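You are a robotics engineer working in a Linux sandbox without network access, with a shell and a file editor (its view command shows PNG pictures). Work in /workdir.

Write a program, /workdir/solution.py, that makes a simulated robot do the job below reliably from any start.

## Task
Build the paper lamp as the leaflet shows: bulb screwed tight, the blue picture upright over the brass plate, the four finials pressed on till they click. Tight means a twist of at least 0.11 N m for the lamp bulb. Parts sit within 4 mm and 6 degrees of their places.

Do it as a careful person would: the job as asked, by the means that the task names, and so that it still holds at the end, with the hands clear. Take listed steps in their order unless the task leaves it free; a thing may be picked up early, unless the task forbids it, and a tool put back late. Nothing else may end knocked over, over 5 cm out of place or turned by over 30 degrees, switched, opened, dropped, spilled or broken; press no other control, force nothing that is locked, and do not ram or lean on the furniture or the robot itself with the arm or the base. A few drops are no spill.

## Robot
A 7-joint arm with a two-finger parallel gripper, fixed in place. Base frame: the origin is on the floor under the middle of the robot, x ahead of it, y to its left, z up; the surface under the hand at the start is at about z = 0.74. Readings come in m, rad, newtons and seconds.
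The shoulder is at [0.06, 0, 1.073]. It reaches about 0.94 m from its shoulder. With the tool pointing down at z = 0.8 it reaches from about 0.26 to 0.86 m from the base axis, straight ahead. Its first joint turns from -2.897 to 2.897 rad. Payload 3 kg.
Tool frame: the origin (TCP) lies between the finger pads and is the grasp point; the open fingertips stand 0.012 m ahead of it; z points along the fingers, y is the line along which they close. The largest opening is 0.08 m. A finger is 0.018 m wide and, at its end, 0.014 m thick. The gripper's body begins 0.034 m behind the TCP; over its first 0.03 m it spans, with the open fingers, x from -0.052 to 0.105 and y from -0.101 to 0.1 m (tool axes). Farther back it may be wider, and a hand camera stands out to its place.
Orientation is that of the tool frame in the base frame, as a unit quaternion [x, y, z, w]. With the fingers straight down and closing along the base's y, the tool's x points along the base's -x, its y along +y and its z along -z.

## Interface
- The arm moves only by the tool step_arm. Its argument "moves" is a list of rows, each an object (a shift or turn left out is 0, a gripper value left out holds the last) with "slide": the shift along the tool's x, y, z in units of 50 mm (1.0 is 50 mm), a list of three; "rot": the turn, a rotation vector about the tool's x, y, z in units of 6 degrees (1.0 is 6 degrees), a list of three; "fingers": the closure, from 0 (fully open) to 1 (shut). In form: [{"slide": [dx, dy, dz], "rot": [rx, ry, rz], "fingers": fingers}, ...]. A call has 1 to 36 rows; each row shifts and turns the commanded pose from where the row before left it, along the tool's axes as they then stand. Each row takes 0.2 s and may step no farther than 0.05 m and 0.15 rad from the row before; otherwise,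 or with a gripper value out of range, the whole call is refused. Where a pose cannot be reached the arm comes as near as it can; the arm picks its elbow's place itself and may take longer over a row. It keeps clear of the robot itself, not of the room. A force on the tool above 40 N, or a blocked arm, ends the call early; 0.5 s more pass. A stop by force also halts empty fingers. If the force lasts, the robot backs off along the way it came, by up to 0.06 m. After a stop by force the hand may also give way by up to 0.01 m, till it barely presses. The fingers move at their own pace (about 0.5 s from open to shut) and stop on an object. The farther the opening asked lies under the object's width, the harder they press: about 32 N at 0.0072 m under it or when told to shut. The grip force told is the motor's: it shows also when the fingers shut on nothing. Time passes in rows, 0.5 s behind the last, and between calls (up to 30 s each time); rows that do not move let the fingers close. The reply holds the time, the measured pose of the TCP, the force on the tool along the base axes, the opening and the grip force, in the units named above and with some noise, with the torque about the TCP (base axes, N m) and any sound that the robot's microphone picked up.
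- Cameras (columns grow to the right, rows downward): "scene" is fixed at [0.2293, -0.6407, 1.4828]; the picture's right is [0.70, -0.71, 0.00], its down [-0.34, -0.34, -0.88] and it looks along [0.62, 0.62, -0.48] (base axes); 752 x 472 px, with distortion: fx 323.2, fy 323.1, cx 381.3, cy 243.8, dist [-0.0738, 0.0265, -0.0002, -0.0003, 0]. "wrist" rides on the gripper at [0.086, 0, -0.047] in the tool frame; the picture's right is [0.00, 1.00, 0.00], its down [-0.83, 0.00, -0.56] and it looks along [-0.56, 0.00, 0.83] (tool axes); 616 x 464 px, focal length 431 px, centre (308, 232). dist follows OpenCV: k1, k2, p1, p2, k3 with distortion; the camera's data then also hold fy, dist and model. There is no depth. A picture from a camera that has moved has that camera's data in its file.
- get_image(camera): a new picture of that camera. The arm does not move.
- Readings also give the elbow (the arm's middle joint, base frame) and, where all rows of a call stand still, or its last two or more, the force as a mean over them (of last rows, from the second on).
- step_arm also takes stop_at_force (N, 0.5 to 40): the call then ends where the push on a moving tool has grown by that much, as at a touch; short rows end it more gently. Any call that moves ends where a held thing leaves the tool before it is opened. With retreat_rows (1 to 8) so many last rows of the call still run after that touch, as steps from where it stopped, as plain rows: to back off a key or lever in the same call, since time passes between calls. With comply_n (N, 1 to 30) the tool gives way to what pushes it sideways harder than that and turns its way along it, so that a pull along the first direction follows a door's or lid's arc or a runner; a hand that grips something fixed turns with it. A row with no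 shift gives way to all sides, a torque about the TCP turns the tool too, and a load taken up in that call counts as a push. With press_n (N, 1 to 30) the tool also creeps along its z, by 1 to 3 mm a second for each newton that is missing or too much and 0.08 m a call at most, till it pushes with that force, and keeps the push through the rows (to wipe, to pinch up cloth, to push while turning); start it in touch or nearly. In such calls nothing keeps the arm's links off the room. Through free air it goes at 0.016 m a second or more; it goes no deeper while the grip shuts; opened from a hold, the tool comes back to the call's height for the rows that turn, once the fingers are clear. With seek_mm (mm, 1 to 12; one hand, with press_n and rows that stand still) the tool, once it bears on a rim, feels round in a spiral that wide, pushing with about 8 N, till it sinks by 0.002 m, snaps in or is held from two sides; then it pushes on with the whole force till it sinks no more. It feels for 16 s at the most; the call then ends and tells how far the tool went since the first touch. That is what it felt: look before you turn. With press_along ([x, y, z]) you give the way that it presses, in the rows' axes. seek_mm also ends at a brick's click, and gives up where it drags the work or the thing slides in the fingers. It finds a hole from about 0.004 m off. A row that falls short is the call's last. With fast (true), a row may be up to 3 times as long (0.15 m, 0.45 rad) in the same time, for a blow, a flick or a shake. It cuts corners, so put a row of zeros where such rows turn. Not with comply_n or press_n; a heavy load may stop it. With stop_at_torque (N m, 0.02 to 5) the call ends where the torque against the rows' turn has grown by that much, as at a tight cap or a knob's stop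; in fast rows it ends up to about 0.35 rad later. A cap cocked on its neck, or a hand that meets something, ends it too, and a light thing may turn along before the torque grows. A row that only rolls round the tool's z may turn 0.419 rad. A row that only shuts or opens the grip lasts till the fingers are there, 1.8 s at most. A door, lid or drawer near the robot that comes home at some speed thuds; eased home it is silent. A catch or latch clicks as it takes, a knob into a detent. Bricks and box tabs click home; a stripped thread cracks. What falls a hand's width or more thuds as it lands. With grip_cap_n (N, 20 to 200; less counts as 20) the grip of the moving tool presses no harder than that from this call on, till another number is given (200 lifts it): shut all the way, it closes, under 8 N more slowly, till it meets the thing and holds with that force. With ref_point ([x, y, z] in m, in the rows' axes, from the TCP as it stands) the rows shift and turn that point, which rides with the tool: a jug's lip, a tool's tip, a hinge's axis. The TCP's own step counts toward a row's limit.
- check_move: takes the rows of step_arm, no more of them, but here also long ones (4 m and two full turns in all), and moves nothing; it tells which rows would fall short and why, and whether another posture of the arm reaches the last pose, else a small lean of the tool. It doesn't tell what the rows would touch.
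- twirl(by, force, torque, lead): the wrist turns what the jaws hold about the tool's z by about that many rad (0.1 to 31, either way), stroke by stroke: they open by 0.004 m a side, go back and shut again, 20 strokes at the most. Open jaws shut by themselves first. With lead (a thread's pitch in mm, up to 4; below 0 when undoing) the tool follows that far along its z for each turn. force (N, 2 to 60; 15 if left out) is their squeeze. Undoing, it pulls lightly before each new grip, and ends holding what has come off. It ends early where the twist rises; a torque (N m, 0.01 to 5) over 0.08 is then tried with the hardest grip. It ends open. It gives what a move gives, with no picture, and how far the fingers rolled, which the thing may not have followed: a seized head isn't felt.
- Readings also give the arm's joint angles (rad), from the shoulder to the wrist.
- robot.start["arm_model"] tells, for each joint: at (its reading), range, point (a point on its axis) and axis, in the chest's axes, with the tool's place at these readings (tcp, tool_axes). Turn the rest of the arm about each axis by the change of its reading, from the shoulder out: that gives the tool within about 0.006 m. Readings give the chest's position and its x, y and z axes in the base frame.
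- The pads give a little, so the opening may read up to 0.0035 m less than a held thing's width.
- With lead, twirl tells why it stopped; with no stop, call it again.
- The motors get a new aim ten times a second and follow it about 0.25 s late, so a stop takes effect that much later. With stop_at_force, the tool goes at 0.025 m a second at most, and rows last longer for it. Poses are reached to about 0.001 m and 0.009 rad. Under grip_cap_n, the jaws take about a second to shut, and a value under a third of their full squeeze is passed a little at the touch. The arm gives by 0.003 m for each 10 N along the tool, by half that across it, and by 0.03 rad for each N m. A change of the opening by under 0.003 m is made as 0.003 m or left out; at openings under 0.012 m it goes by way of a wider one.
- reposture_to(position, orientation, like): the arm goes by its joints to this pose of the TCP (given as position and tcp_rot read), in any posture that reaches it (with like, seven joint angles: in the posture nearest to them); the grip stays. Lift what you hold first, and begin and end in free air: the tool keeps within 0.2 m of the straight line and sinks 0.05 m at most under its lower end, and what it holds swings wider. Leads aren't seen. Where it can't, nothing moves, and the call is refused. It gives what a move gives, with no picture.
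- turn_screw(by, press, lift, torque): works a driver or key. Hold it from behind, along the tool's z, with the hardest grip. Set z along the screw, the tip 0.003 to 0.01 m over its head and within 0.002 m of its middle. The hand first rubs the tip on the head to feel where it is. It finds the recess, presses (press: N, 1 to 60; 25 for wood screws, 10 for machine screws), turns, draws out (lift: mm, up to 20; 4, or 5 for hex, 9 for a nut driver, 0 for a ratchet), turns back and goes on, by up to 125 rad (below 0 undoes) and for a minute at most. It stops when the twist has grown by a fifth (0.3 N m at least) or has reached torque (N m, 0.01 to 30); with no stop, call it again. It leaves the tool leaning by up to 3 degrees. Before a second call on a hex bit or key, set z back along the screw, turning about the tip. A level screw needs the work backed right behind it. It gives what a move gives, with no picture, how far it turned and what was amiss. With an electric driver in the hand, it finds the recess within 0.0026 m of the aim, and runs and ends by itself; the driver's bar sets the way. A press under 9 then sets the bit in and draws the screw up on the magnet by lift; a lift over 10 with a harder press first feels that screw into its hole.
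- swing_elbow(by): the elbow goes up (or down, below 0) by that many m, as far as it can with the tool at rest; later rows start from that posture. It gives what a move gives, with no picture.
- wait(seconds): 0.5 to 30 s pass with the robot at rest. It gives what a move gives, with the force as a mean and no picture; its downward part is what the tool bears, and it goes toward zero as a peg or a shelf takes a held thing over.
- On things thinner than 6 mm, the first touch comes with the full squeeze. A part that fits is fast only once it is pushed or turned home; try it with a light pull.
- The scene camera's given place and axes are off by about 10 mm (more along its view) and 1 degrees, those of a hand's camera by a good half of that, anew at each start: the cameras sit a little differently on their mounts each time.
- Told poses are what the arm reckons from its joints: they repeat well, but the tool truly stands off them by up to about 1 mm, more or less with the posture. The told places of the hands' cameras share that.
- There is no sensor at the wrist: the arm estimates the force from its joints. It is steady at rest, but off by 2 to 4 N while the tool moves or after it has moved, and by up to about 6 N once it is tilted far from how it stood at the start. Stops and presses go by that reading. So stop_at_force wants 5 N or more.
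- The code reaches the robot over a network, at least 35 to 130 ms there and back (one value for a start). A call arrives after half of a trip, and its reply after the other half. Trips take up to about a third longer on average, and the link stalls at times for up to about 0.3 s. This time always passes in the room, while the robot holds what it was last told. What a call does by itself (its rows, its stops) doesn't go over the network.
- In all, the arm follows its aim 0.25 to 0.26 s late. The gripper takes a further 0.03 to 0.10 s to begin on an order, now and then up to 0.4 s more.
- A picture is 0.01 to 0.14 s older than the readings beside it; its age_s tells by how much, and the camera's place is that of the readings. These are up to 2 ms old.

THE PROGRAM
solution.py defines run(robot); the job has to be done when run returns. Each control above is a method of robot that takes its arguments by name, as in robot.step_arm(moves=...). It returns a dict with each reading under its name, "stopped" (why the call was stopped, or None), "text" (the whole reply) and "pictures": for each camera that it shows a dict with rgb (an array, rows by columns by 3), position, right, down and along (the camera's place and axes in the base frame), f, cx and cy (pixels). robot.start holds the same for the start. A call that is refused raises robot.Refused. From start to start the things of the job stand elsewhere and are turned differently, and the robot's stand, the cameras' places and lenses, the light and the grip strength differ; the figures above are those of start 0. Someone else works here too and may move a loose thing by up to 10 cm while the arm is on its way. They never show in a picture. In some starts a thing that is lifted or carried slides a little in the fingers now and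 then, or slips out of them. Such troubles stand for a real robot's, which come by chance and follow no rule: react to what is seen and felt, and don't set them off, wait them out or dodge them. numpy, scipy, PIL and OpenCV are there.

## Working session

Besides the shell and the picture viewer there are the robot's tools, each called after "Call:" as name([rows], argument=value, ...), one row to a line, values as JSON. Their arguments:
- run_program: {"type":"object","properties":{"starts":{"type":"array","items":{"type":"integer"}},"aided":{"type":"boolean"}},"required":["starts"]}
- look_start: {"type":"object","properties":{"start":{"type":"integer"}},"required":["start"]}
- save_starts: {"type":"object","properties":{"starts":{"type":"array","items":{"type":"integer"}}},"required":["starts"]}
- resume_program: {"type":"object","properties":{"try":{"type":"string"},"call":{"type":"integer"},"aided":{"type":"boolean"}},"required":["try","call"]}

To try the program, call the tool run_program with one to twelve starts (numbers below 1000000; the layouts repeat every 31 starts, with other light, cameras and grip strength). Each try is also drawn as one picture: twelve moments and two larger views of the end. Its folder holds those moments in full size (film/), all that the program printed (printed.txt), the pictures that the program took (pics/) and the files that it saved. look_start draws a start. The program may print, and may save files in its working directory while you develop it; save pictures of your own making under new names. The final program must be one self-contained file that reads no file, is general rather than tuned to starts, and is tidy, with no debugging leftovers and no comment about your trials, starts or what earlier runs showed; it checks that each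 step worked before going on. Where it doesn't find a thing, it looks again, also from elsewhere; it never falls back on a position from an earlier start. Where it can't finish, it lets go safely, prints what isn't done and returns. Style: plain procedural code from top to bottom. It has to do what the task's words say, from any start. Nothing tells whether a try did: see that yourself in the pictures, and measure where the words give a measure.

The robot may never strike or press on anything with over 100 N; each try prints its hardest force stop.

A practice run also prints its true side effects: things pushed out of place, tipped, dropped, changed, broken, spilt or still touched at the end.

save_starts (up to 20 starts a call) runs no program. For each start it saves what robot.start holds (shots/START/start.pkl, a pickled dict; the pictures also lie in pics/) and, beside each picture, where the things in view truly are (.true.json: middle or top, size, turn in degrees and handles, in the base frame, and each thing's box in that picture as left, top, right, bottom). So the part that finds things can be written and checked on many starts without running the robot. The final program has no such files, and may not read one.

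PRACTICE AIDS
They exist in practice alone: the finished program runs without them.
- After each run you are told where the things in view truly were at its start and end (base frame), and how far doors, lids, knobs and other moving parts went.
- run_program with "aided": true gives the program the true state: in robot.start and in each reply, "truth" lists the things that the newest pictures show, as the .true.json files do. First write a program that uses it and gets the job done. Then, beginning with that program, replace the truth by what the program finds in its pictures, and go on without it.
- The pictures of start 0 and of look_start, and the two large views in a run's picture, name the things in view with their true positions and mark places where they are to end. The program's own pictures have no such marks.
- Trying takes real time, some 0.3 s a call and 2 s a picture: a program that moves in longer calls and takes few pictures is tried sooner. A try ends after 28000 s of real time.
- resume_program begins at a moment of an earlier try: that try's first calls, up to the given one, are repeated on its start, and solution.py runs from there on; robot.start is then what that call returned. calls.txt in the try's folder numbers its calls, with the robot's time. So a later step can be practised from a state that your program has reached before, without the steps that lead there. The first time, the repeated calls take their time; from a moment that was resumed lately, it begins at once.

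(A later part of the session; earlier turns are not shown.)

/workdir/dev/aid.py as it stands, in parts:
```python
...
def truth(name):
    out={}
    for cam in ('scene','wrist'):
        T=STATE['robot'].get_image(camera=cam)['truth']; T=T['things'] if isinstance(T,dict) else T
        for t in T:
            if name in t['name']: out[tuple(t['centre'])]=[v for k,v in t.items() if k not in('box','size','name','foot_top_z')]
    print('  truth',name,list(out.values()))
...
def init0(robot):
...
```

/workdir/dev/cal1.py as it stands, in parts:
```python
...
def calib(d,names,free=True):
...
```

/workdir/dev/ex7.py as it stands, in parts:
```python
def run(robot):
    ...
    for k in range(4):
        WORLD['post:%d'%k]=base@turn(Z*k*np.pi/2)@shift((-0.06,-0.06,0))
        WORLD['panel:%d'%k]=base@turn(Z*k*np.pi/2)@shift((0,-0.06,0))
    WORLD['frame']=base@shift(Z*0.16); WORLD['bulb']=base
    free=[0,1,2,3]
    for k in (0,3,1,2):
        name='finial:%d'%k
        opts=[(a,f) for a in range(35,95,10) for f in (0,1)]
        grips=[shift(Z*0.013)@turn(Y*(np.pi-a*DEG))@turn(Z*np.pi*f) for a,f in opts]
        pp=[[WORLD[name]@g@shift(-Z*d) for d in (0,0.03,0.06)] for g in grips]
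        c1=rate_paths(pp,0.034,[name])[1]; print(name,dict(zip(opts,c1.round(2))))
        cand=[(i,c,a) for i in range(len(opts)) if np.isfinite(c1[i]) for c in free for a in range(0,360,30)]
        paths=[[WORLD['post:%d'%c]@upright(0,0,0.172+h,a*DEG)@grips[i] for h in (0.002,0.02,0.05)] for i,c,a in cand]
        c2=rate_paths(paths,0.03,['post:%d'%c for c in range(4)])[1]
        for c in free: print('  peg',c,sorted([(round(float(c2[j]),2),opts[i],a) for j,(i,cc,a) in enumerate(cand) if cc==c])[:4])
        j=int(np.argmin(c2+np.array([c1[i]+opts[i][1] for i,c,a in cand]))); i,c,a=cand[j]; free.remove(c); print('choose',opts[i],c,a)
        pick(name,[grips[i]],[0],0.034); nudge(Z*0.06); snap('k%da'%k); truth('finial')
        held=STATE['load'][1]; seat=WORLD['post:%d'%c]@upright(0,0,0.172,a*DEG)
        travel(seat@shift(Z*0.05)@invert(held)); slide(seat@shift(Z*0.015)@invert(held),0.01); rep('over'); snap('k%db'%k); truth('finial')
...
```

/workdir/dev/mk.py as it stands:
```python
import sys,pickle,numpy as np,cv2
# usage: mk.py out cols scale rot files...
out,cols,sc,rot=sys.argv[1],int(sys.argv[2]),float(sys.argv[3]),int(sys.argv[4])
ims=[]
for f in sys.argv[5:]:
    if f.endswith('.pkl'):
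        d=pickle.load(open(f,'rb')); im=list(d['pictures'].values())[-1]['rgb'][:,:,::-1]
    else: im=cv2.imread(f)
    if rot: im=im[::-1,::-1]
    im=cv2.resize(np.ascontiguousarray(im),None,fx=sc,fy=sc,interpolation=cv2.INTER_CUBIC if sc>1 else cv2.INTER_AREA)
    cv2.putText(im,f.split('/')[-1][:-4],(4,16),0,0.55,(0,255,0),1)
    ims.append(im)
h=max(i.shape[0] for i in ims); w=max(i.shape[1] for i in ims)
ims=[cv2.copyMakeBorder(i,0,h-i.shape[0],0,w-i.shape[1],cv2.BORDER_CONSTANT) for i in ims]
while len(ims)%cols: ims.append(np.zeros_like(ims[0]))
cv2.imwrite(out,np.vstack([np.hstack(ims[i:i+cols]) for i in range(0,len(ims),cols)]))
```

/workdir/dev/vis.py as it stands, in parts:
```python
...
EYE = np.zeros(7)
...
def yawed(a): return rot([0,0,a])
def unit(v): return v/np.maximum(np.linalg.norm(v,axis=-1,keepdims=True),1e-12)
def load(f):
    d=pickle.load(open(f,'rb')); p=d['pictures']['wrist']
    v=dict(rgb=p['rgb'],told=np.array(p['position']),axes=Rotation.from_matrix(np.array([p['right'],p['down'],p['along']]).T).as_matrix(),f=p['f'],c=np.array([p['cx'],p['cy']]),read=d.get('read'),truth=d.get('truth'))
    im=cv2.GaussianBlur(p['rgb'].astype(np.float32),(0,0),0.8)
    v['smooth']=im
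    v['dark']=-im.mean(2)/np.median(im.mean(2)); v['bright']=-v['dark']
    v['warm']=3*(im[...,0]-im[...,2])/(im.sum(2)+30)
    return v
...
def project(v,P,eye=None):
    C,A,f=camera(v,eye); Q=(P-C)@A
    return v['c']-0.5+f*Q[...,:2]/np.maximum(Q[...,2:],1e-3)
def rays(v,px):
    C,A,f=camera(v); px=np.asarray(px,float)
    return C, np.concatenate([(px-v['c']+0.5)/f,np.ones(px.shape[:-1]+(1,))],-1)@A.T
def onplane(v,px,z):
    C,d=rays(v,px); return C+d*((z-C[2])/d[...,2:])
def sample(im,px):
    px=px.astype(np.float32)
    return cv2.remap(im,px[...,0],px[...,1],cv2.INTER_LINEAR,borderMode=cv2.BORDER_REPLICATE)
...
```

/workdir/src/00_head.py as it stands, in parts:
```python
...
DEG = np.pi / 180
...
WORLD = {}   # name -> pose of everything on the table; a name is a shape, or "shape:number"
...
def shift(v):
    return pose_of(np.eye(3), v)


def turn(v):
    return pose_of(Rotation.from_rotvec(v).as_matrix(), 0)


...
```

```bash
cd /workdir && sed -i 's|grips=\[shift(Z\*0.013)@turn(Y\*(np.pi-a\*DEG))|grips=[shift((-(0.012*np.sin(a*DEG)+0.009*np.cos(a*DEG)-0.007),0,0.013))@turn(Y*(np.pi-a*DEG))|' dev/ex7.py && sed -i 's|dict(zip(opts,c1.round(2)))|[(o,round(float(c),2)) for o,c in zip(opts,c1) if c<99]|' dev/ex7.py && cat src/00_head.py src/10_plan.py src/20_move.py dev/aid.py dev/ex7.py > solution.py && python3 - <<'EOF'
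import pickle
exec(open('solution.py').read())
s=pickle.load(open('shots/0/start.pkl','rb'))
class R: start=s
init0(R)
print(WORLD['finial:0'])
a=45
g=shift((-(0.012*np.sin(a*DEG)+0.009*np.cos(a*DEG)-0.007),0,0.013))@turn(Y*(np.pi-a*DEG))
print(WORLD['finial:0']@g)
EOF
```

```text
[[ 0.      0.6293  0.7771  0.442 ]
 [-0.      0.7771 -0.6293  0.2058]
 [-1.      0.      0.      0.749 ]
 [ 0.      0.      0.      1.    ]]
[[-0.5495  0.6293 -0.5495  0.4521]
 [ 0.445   0.7771  0.445   0.1976]
 [ 0.7071  0.     -0.7071  0.7568]
 [ 0.      0.      0.      1.    ]]
```

Call:
resume_program(try="011_start0", call=185, aided=true)

```text
start 0: the program crashed; ended at 393 s after 37 calls; force stops 0; side effects: none; picture: runs/013_start0/film.png
truly, at the start (base frame, m): paper lamp base middle [0.605, -0.013, 0.767], turned 91.0 degrees; lamp post middle [0.7, 0.365, 0.847], turned 0.0 degrees; lamp post middle [0.7, 0.315, 0.847], turned -90.0 degrees; lamp post middle [0.7, 0.265, 0.847], turned 90.0 degrees; lamp post middle [0.7, 0.215, 0.847], turned 180.0 degrees; white lattice panel middle [0.713, -0.27, 0.825], turned -90.0 degrees; white lattice panel middle [0.663, -0.27, 0.825], turned -90.0 degrees; white lattice panel middle [0.617, -0.27, 0.825], turned -90.0 degrees; blue picture panel middle [0.563, -0.27, 0.825], turned -90.0 degrees; lamp top frame middle [0.549, 0.401, 0.769], turned -4.0 degrees; lamp bulb middle [0.487, -0.247, 0.755], turned -71.0 degrees; brass finial middle [0.454, 0.196, 0.749], turned -39.0 degrees; brass finial middle [0.567, 0.148, 0.749], turned 143.0 degrees; brass finial middle [0.68, 0.107, 0.749], turned -169.0 degrees; brass finial middle [0.488, -0.082, 0.749], turned -15.0 degrees
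truly, at the end (base frame, m): paper lamp base middle [0.605, -0.013, 0.767], turned 90.0 degrees; lamp post middle [0.546, -0.074, 0.857], turned 0.0 degrees; lamp post middle [0.545, 0.047, 0.857], turned -89.0 degrees; lamp post middle [0.666, -0.073, 0.857], turned 90.0 degrees; lamp post middle [0.665, 0.047, 0.857], turned 179.0 degrees; white lattice panel middle [0.605, 0.048, 0.853], turned -180.0 degrees; white lattice panel middle [0.545, -0.014, 0.853], turned -89.0 degrees; white lattice panel middle [0.606, -0.073, 0.853], turned 0.0 degrees; blue picture panel middle [0.665, -0.014, 0.853], turned 91.0 degrees; lamp top frame middle [0.606, -0.014, 0.963], turned 90.0 degrees; brass finial middle [0.546, -0.074, 0.962], turned -87.0 degrees; brass finial middle [0.567, 0.148, 0.749], turned 143.0 degrees; brass finial middle [0.488, -0.082, 0.749], turned -15.0 degrees; paper lamp leaflet middle [0.876, 0.007, 0.873], turned -104.0 degrees
 -1.49, 1.06] T [0.1, -0.01, -0.05] g 0.0168 31.9 
  truth finial [[[0.454, 0.196, 0.809], -103.0, 91], [[0.567, 0.148, 0.749], 143.0, 91], [[0.488, -0.082, 0.749], -15.0, 91]]
over 369.5 [0.5452, -0.0789, 0.9728] F [-1.0, 0.2, 2.4] T [-0.25, 0.01, -0.21] g 0.0168 32.5 
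  truth finial [[[0.545, -0.074, 0.975], -87.0, 1], [[0.567, 0.148, 0.749], 143.0, 91], [[0.488, -0.082, 0.749], -15.0, 91], [[0.545, -0.074, 0.976], -87.0, 1]]
down 372.3 [0.5455, -0.0787, 0.9603] F [-2.4, -0.6, 3.8] T [-0.3, 0.02, -0.33] g 0.0168 32.4 ["stopped in row 10: the force on the tool changed by as much as was asked; the commanded pose now lies on the row's line, as far along as the tool got"]
  truth finial [[[0.545, -0.074, 0.963], -87.0, 1], [[0.567, 0.148, 0.749], 143.0, 91], [[0.488, -0.082, 0.749], -15.0, 91]]
press 375.1 [0.5461, -0.0782, 0.9588] F [-3.31, -1.02, 17.37] T [-0.09, 0.09, -0.39] g 0.0168 32.1 ['heard: snap']
  truth finial [[[0.546, -0.073, 0.962], -87.0, 0], [[0.567, 0.148, 0.749], 143.0, 91], [[0.488, -0.082, 0.749], -15.0, 91]]
  truth finial [[[0.545, -0.074, 0.962], -87.0, 0], [[0.567, 0.148, 0.749], 143.0, 91], [[0.488, -0.082, 0.749], -15.0, 91]]
touch 389.0 [0.5459, -0.0732, 0.9896] F [-0.1, -1.2, -0.2] T [0.22, -0.04, 0.03] g 0.0 24.8 ["stopped in row 12: the force on the tool changed by as much as was asked; the commanded pose now lies on the row's line, as far along as the tool got"]
press 391.6 [0.548, -0.0744, 0.9895] F [-1.51, -0.56, 24.75] T [0.05, 0.0, -0.11] g 0.0 24.8 
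  truth finial [[[0.546, -0.074, 0.962], -87.0, 0], [[0.567, 0.148, 0.749], 143.0, 91], [[0.488, -0.082, 0.749], -15.0, 91]]
finial:3 []
Traceback (most recent call last):
  File "solution.py", line 398, in run
    c2=rate_paths(paths,0.03,['post:%d'%c for c in range(4)])[1]
       ~~~~~~~~~~^^^^^^^^^^^^^^^^^^^^^^^^^^^^^^^^^^^^^^^^^^^^
  File "solution.py", line 225, in rate_paths
    gap = hand_gap(paths.reshape(-1, 4, 4), opening, skip, load).reshape(paths.shape[:2]).min(1)
numpy.exceptions.AxisError: axis 1 is out of bounds for array of dimension 1
```

```bash
cd /workdir && head -12 runs/013_start0/printed.txt && python3 dev/mk.py /tmp/m1.png 2 1.3 0 runs/013_start0/k0{a,b,c,d}.pkl
```

```text
finial:0 [((65, 0), 0.58), ((65, 1), 0.81), ((75, 0), 0.41), ((75, 1), 0.51), ((85, 0), 0.37), ((85, 1), 0.37)]
  peg 0 [(0.13, (75, 0), 0), (0.13, (75, 1), 0), (0.15, (85, 0), 0), (0.15, (85, 1), 0)]
  peg 1 [(0.14, (75, 1), 90), (0.15, (85, 1), 90), (0.16, (75, 1), 60), (0.41, (85, 1), 60)]
  peg 2 [(0.13, (75, 1), 0), (0.14, (85, 1), 0), (0.18, (75, 1), 30), (0.19, (85, 1), 30)]
  peg 3 [(0.13, (75, 0), 90), (0.13, (75, 1), 90), (0.14, (85, 0), 90), (0.14, (85, 1), 90)]
choose (85, 0) 3 90
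at finial:0 0 356.2 [0.4521, 0.1977, 0.7542] F [0.6, -1.6, 1.2] T [0.12, -0.02, -0.04] g 0.0339 0.0 
shut 357.1 [0.452, 0.1977, 0.7541] F [0.64, -1.49, 1.06] T [0.1, -0.01, -0.05] g 0.0168 31.9 
  truth finial [[[0.454, 0.196, 0.809], -103.0, 91], [[0.567, 0.148, 0.749], 143.0, 91], [[0.488, -0.082, 0.749], -15.0, 91]]
over 369.5 [0.5452, -0.0789, 0.9728] F [-1.0, 0.2, 2.4] T [-0.25, 0.01, -0.21] g 0.0168 32.5 
  truth finial [[[0.545, -0.074, 0.975], -87.0, 1], [[0.567, 0.148, 0.749], 143.0, 91], [[0.488, -0.082, 0.749], -15.0, 91], [[0.545, -0.074, 0.976], -87.0, 1]]
down 372.3 [0.5455, -0.0787, 0.9603] F [-2.4, -0.6, 3.8] T [-0.3, 0.02, -0.33] g 0.0168 32.4 ["stopped in row 10: the force on the tool changed by as much as was asked; the commanded pose now lies on the row's line, as far along as the tool got"]
```

View /tmp/m1.png

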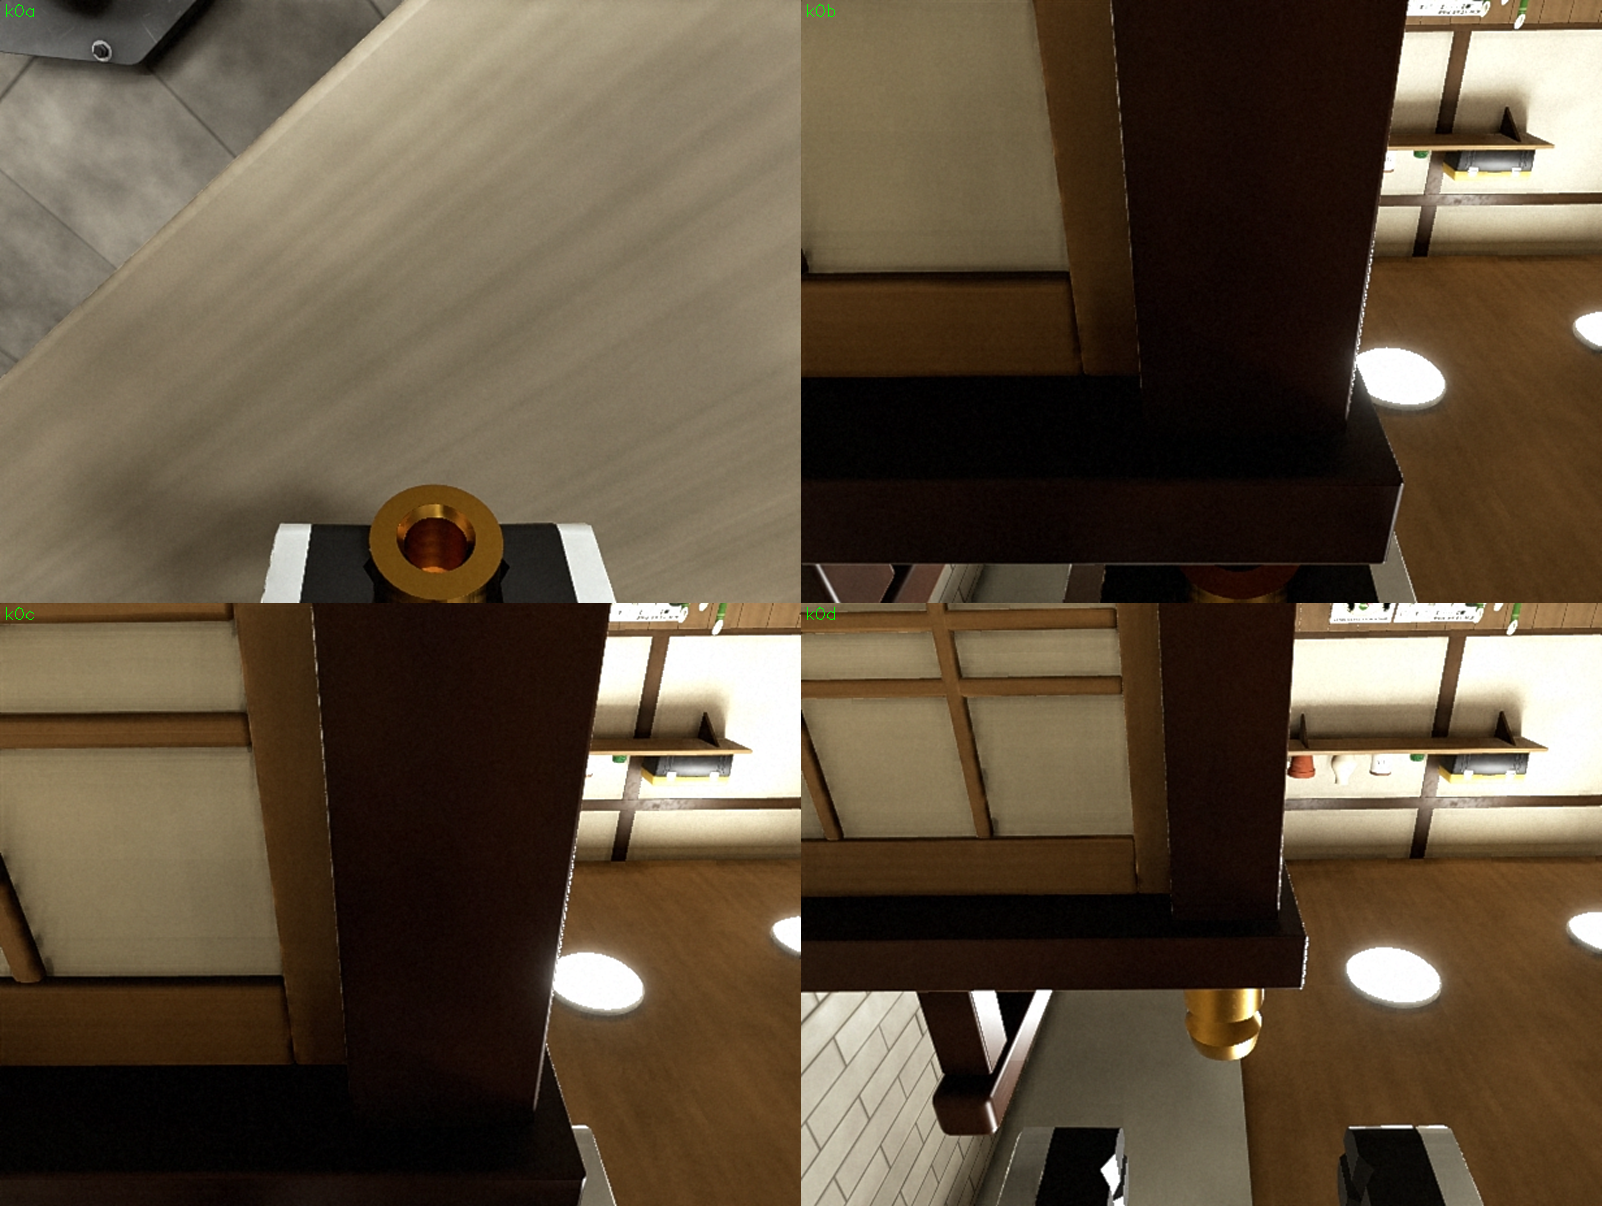

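```bash
cd /workdir
cat > dev/col.py <<'EOF'
import sys,glob,pickle,numpy as np,cv2
ims=[]
for d in sorted(glob.glob('runs/00[78]_*')):
    rgb=pickle.load(open(d+'/s1.pkl','rb'))['pictures']['wrist']['rgb']
    im=cv2.GaussianBlur(rgb.astype(np.float32),(0,0),1.0)
    t=np.median(im[100:400].reshape(-1,3),0); print(d,t,t/t.mean())
    n=im/t; s=n.sum(2)+0.15
    red=(n[...,0]-n[...,1])/s; yel=(n[...,1]-n[...,2])/s
    out=np.dstack([np.clip(n.mean(2)*100,0,255),np.clip(60+yel*900,0,255),np.clip(60+red*900,0,255)]).astype(np.uint8)
    ims.append(out[::-1,::-1])
ims.append(ims[0]*0)
cv2.imwrite('/tmp/m1.png',cv2.resize(np.vstack([np.hstack(ims[i:i+4]) for i in (0,4,8)]),None,fx=0.8,fy=0.8,interpolation=cv2.INTER_AREA))
EOF
python3 dev/col.py; python3 dev/mk.py /tmp/m2.png 4 0.8 1 runs/00[78]_*/s1.pkl
```

```text
runs/007_start52 [133.37097 122.46177 105.5184 ] [1.107269  1.016699  0.8760321]
runs/008_start33 [167.83194 153.70047 127.69429] [1.1208056 1.0264337 0.8527607]
runs/008_start34 [138.94766 122.61044  97.3392 ] [1.1614547 1.0248929 0.8136523]
runs/008_start37 [159.95367  139.87285  116.661766] [1.1521597 1.0075158 0.8403244]
runs/008_start38 [144.55103 124.55672  98.15964] [1.1807559  1.0174335  0.80181074]
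runs/008_start39 [105.51633  92.07793  73.72334] [1.16671   1.0181197 0.8151702]
runs/008_start45 [123.97651  108.93909   84.977104] [1.1699845 1.0280741 0.8019414]
runs/008_start48 [128.85602  116.73374   94.462425] [1.1367904  1.0298455  0.83336407]
runs/008_start49 [152.74687 132.22241 105.33339] [1.1740648 1.0163068 0.8096285]
runs/008_start58 [159.08902  144.48984  120.935745] [1.1242653 1.0210944 0.8546402]
runs/008_start62 [141.50638 129.79626 108.22826] [1.1185365  1.0259739  0.85548973]
```

View /tmp/m1.png

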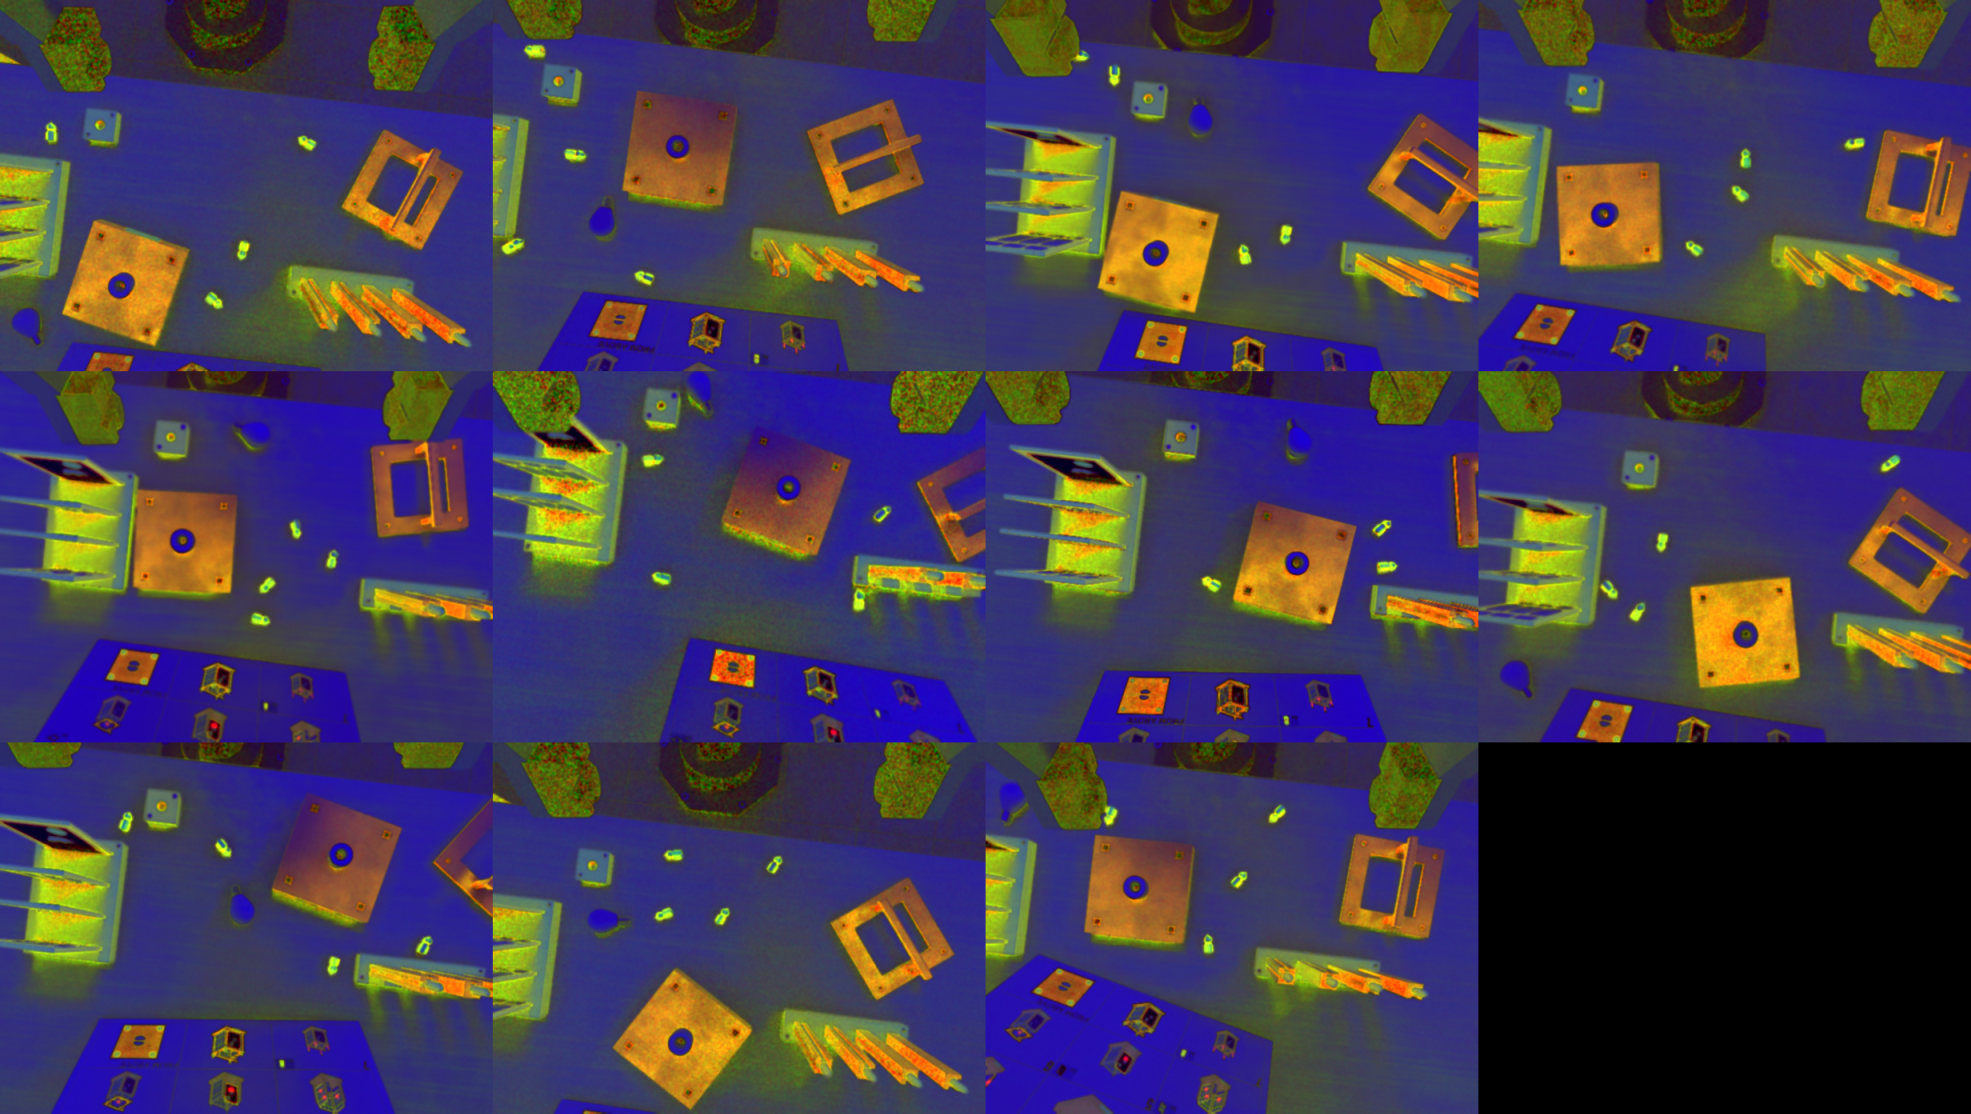

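View /tmp/m2.png

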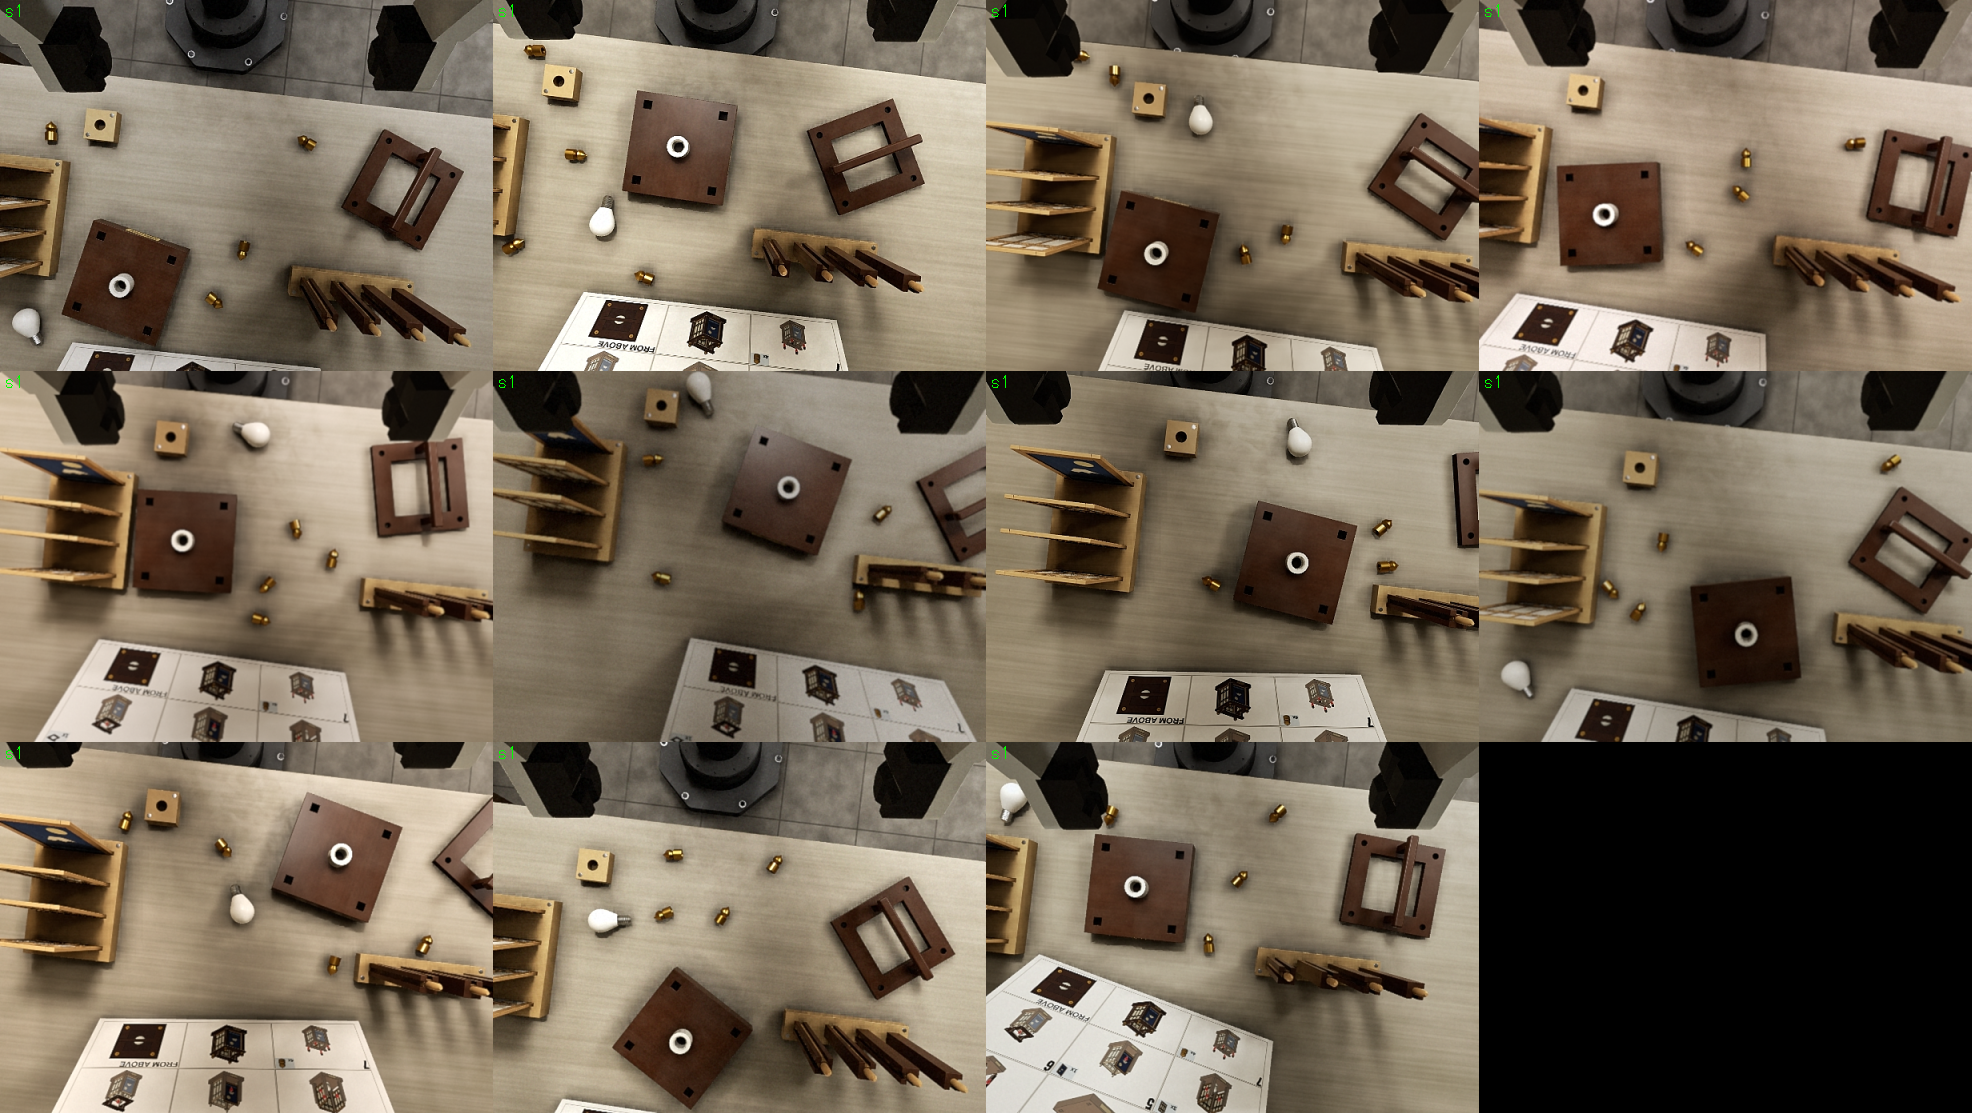

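```bash
cd /workdir && python3 - <<'EOF'
import json,glob
seen=set()
for s in range(31):
    for c in ('scene','wrist'):
        for t in json.load(open(f'shots/{s}/pics/000_{c}.true.json'))['things']:
            if t['name'] not in seen or ('leaflet' in t['name'] and s<8): seen.add(t['name']); print(s,t)
EOF
python3 dev/mk.py /tmp/m1.png 3 1 0 runs/008_start{33,39,48}/p0.pkl runs/008_start{33,39,48}/p1.pkl runs/008_start{33,39,48}/w0.pkl
```

```text
0 {'name': 'paper lamp base', 'centre': [0.605, -0.013, 0.767], 'size': [0.16, 0.16, 0.054], 'yaw': 91.0, 'tilt': 0, 'foot_top_z': [0.74, 0.794], 'box': [284, 305, 359, 366]}
0 {'name': 'lamp post', 'centre': [0.7, 0.365, 0.847], 'size': [0.02, 0.02, 0.199], 'yaw': 0.0, 'tilt': 0, 'foot_top_z': [0.748, 0.947], 'box': [274, 228, 286, 272]}
0 {'name': 'white lattice panel', 'centre': [0.713, -0.27, 0.825], 'size': [0.108, 0.005, 0.158], 'yaw': -90.0, 'tilt': 2, 'foot_top_z': [0.746, 0.904], 'box': [394, 313, 428, 371]}
0 {'name': 'blue picture panel', 'centre': [0.563, -0.27, 0.825], 'size': [0.108, 0.005, 0.158], 'yaw': -90.0, 'tilt': 2, 'foot_top_z': [0.746, 0.904], 'box': [351, 343, 386, 407]}
0 {'name': 'lamp top frame', 'centre': [0.549, 0.401, 0.769], 'size': [0.15, 0.15, 0.058], 'yaw': -4.0, 'tilt': 0, 'foot_top_z': [0.74, 0.798], 'box': [218, 267, 272, 305]}
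0 {'name': 'lamp bulb', 'centre': [0.487, -0.247, 0.755], 'size': [0.038, 0.038, 0.066], 'yaw': -71.0, 'tilt': 75, 'foot_top_z': [0.725, 0.786], 'box': [326, 401, 353, 419]}
0 {'name': 'brass finial', 'centre': [0.454, 0.196, 0.749], 'size': [0.018, 0.018, 0.031], 'yaw': -39.0, 'tilt': 91, 'foot_top_z': [0.74, 0.758], 'box': [238, 322, 250, 328]}
```

View /tmp/m1.png

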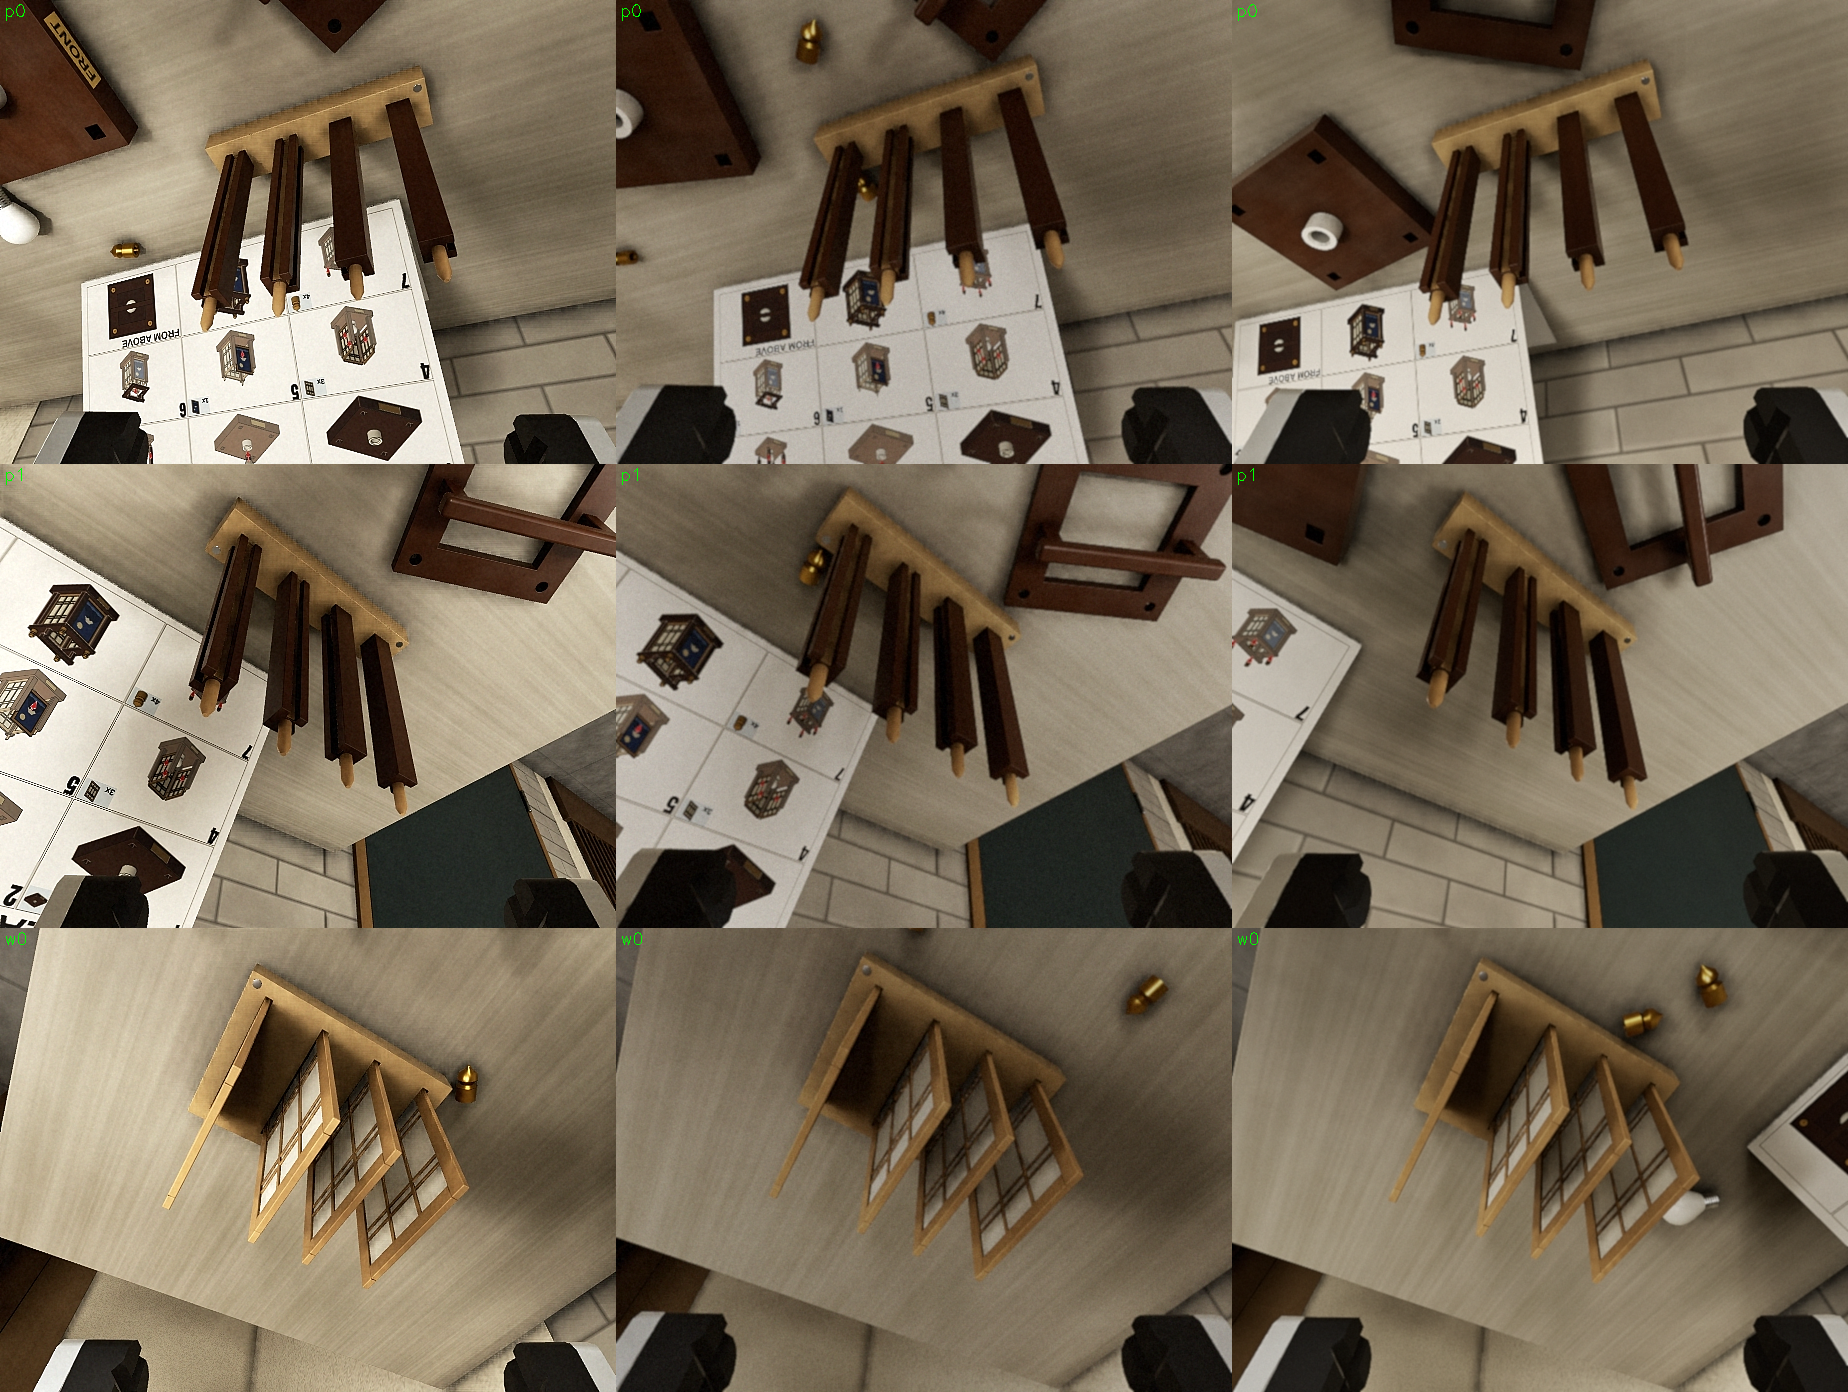

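```bash
cd /workdir && cat > dev/col2.py <<'EOF'
import sys; sys.path.insert(0,'dev')
from cal1 import *
import vis
S={}
for d in sorted(glob.glob('runs/00[78]_*')):
    calib(d,['b?','s1'],False); pickle.dump(EYE.copy(),open(d+'/eye.pk','wb'))
    s=int(d.split('start')[1])%31
    T={}
    for c in('scene','wrist'):
        for t in json.load(open(f'shots/{s}/pics/000_{c}.true.json'))['things']: T[tuple(t['centre'])]=t
    V=[load(f) for f in sorted(glob.glob(d+'/s?.pkl'))]
    for v in V:
        if v['truth']:
            for t in (v['truth']['things'] if isinstance(v['truth'],dict) else v['truth']): T[tuple(t['centre'])]=t
    cast=np.median(V[1]['smooth'][100:400].reshape(-1,3),0); cast/=cast.mean()
    pickle.dump(list(T.values()),open(d+'/truth.pk','wb'))
    for v in V:
        n=v['smooth']/cast; n/=np.percentile(n.mean(2),60); tot=n.sum(2)+0.15
        F=np.dstack([n.mean(2),(n[...,0]-n[...,1])/tot,(n[...,1]-n[...,2])/tot]).astype(np.float32)
        def add(k,P):
            px=project(v,np.array(P)); ok=(px>0).all(1)&(px<[615,370]).all(1)
            if ok.any(): S.setdefault(k,[]).append(sample(F,px[ok][None])[0])
        for t in T.values():
            c=np.array(t['centre']); R=yawed(np.radians(t['yaw']))
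            g=np.random.uniform(-1,1,(60,3))*[1,1,0]
            if 'base' in t['name']: add('base',c+[0,0,.006]+(g[np.abs(g).max(1)>.5]*.05)@R.T)
            if 'frame' in t['name']: add('frame',c-[0,0,.017]+(g*[.05,.008,0]+[0,.06,0])@R.T)
            if 'finial' in t['name']: add('finial',c+(g*[.011,.006,0])@R.T)
            if 'bulb' in t['name']: add('bulb',c+g*.003)
            if 'blue' in t['name']:
                add('rack',[c[0]+.077,c[1]+.062,.768]+g*[.06,.003,0]); add('block',[c[0]-.083,c[1]+.12+.018,.764]+g*[.008,.004,0])
        add('all',np.random.uniform([.55,-.3,.74],[.85,.5,.74],(200,3)))
np.set_printoptions(precision=3)
for k,v in S.items():
    v=np.vstack(v); print(k,len(v)); print(np.percentile(np.c_[v,v[:,1]-0.6*v[:,2]],[2,10,30,50,70,90,98],0).T)
EOF
python3 dev/col2.py | tail -37; python3 - <<'EOF'
import pickle,glob
for d in sorted(glob.glob('/workdir/runs/00[78]_*')):
    print(d,[t for t in pickle.load(open(d+'/truth.pk','rb')) if 'leaflet' in t['name']])
EOF
```

```text
008_start58 [ 0.7319 -0.975   0.0817] [79.6525 30.6867 59.9264  6.3868 16.1808 51.8704] eye [-0.2  1.3  1.3] [-0.52 -0.06 -0.09] 0.0 [0.14, 0.14, 0.12]
008_start62 [-0.3499 -0.2828  2.7352] [79.7786 30.0873 60.0434  6.4623 16.2139 50.8085] eye [ 1.4  3.9 -5.5] [-0.06  0.31  0.09] -0.0 [0.15, 0.11, 0.13, 0.11, 0.09]
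frame 1307
[[ 0.201  0.251  0.35   0.445  0.545  0.667  0.868]
 [ 0.024  0.048  0.067  0.084  0.118  0.157  0.185]
 [-0.028 -0.012  0.003  0.02   0.045  0.073  0.107]
 [ 0.04   0.053  0.064  0.074  0.091  0.112  0.129]]
finial 5975
[[ 0.182  0.251  0.347  0.454  0.661  1.11   1.439]
 [-0.022  0.004  0.056  0.108  0.144  0.183  0.223]
 [ 0.017  0.067  0.137  0.188  0.224  0.257  0.277]
 [-0.069 -0.049 -0.027 -0.006  0.011  0.041  0.091]]
all 4806
[[ 0.097  0.247  0.591  0.876  1.078  1.261  1.402]
 [-0.022 -0.012 -0.006 -0.     0.021  0.132  0.192]
 [-0.047 -0.019 -0.009 -0.001  0.024  0.093  0.153]
 [-0.01  -0.004 -0.001  0.002  0.006  0.089  0.13 ]]
base 1155
[[ 0.144  0.202  0.271  0.31   0.363  0.498  0.701]
 [ 0.032  0.07   0.121  0.146  0.167  0.189  0.214]
 [-0.021  0.007  0.047  0.069  0.085  0.108  0.125]
 [ 0.043  0.065  0.09   0.103  0.115  0.128  0.145]]
rack 1320
[[ 0.504  0.756  0.907  0.997  1.068  1.148  1.211]
 [ 0.013  0.02   0.028  0.034  0.041  0.06   0.08 ]
 [ 0.038  0.053  0.064  0.07   0.076  0.085  0.107]
 [-0.02  -0.016 -0.011 -0.007 -0.001  0.009  0.017]]
block 780
[[ 0.971  1.106  1.177  1.278  1.322  1.374  1.428]
 [ 0.001  0.003  0.007  0.011  0.013  0.029  0.037]
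 [ 0.008  0.013  0.031  0.045  0.048  0.055  0.063]
 [-0.022 -0.02  -0.015 -0.011 -0.006 -0.003  0.001]]
bulb 960
[[ 1.243  1.336  1.549  1.618  1.712  1.831  1.935]
 [-0.043 -0.042 -0.03  -0.027 -0.024 -0.018 -0.014]
 [-0.073 -0.064 -0.061 -0.058 -0.051 -0.034 -0.029]
 [-0.005 -0.001  0.004  0.005  0.006  0.01   0.013]]
/workdir/runs/007_start52 []
/workdir/runs/008_start33 []
/workdir/runs/008_start34 []
/workdir/runs/008_start37 []
/workdir/runs/008_start38 []
/workdir/runs/008_start39 []
/workdir/runs/008_start45 []
/workdir/runs/008_start48 []
/workdir/runs/008_start49 []
/workdir/runs/008_start58 []
/workdir/runs/008_start62 []
```

```bash
cd /workdir && cat > dev/leaf.py <<'EOF'
import sys; sys.path.insert(0,'dev')
from vis import *
from scipy.optimize import least_squares
d='runs/008_start33'; EYE[:]=pickle.load(open(d+'/eye.pk','rb'))
v=load(d+'/p0.pkl'); 
A,B=onplane(v,[[82,283],[400,200]],0.742); print(A,B,np.linalg.norm(A-B))
u=unit(A-B); n=np.cross(u,[0,0,1]); n*=np.sign(n[0])
for P,px in ((A,[83,410]),(B,[464,462])):
    C,r=rays(v,px); t=((P-C)@u)/(r@u); Q=C+t*r; e=Q-P; print(Q,np.degrees(np.arctan2(e@n,e[2])))
v=load(d+'/p1.pkl'); print(onplane(v,[[268,209]],0.742))
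v=load(d+'/s1.pkl'); print(onplane(v,[[616-114,464-365],[616-430,464-400]],0.742))
EOF
python3 dev/leaf.py; python3 dev/mk.py /tmp/m1.png 2 1.5 0 runs/010_start0/u{1,2,3,4}.pkl; python3 dev/mk.py /tmp/m2.png 2 1.3 0 shots/{2,8}/pics/000_scene.png
```

```text
[ 0.86867772 -0.07692201  0.742     ] [0.86837402 0.34548397 0.742     ] 0.42240608728200246
[ 0.94607349 -0.07686636  0.87888304] 29.48449166748482
[0.97755798 0.34556247 0.96991436] 25.597080990587113
[[0.86348382 0.31982353 0.742     ]]
[[ 0.86697766 -0.07715163  0.742     ]
 [ 0.86391232  0.34548078  0.742     ]]
```

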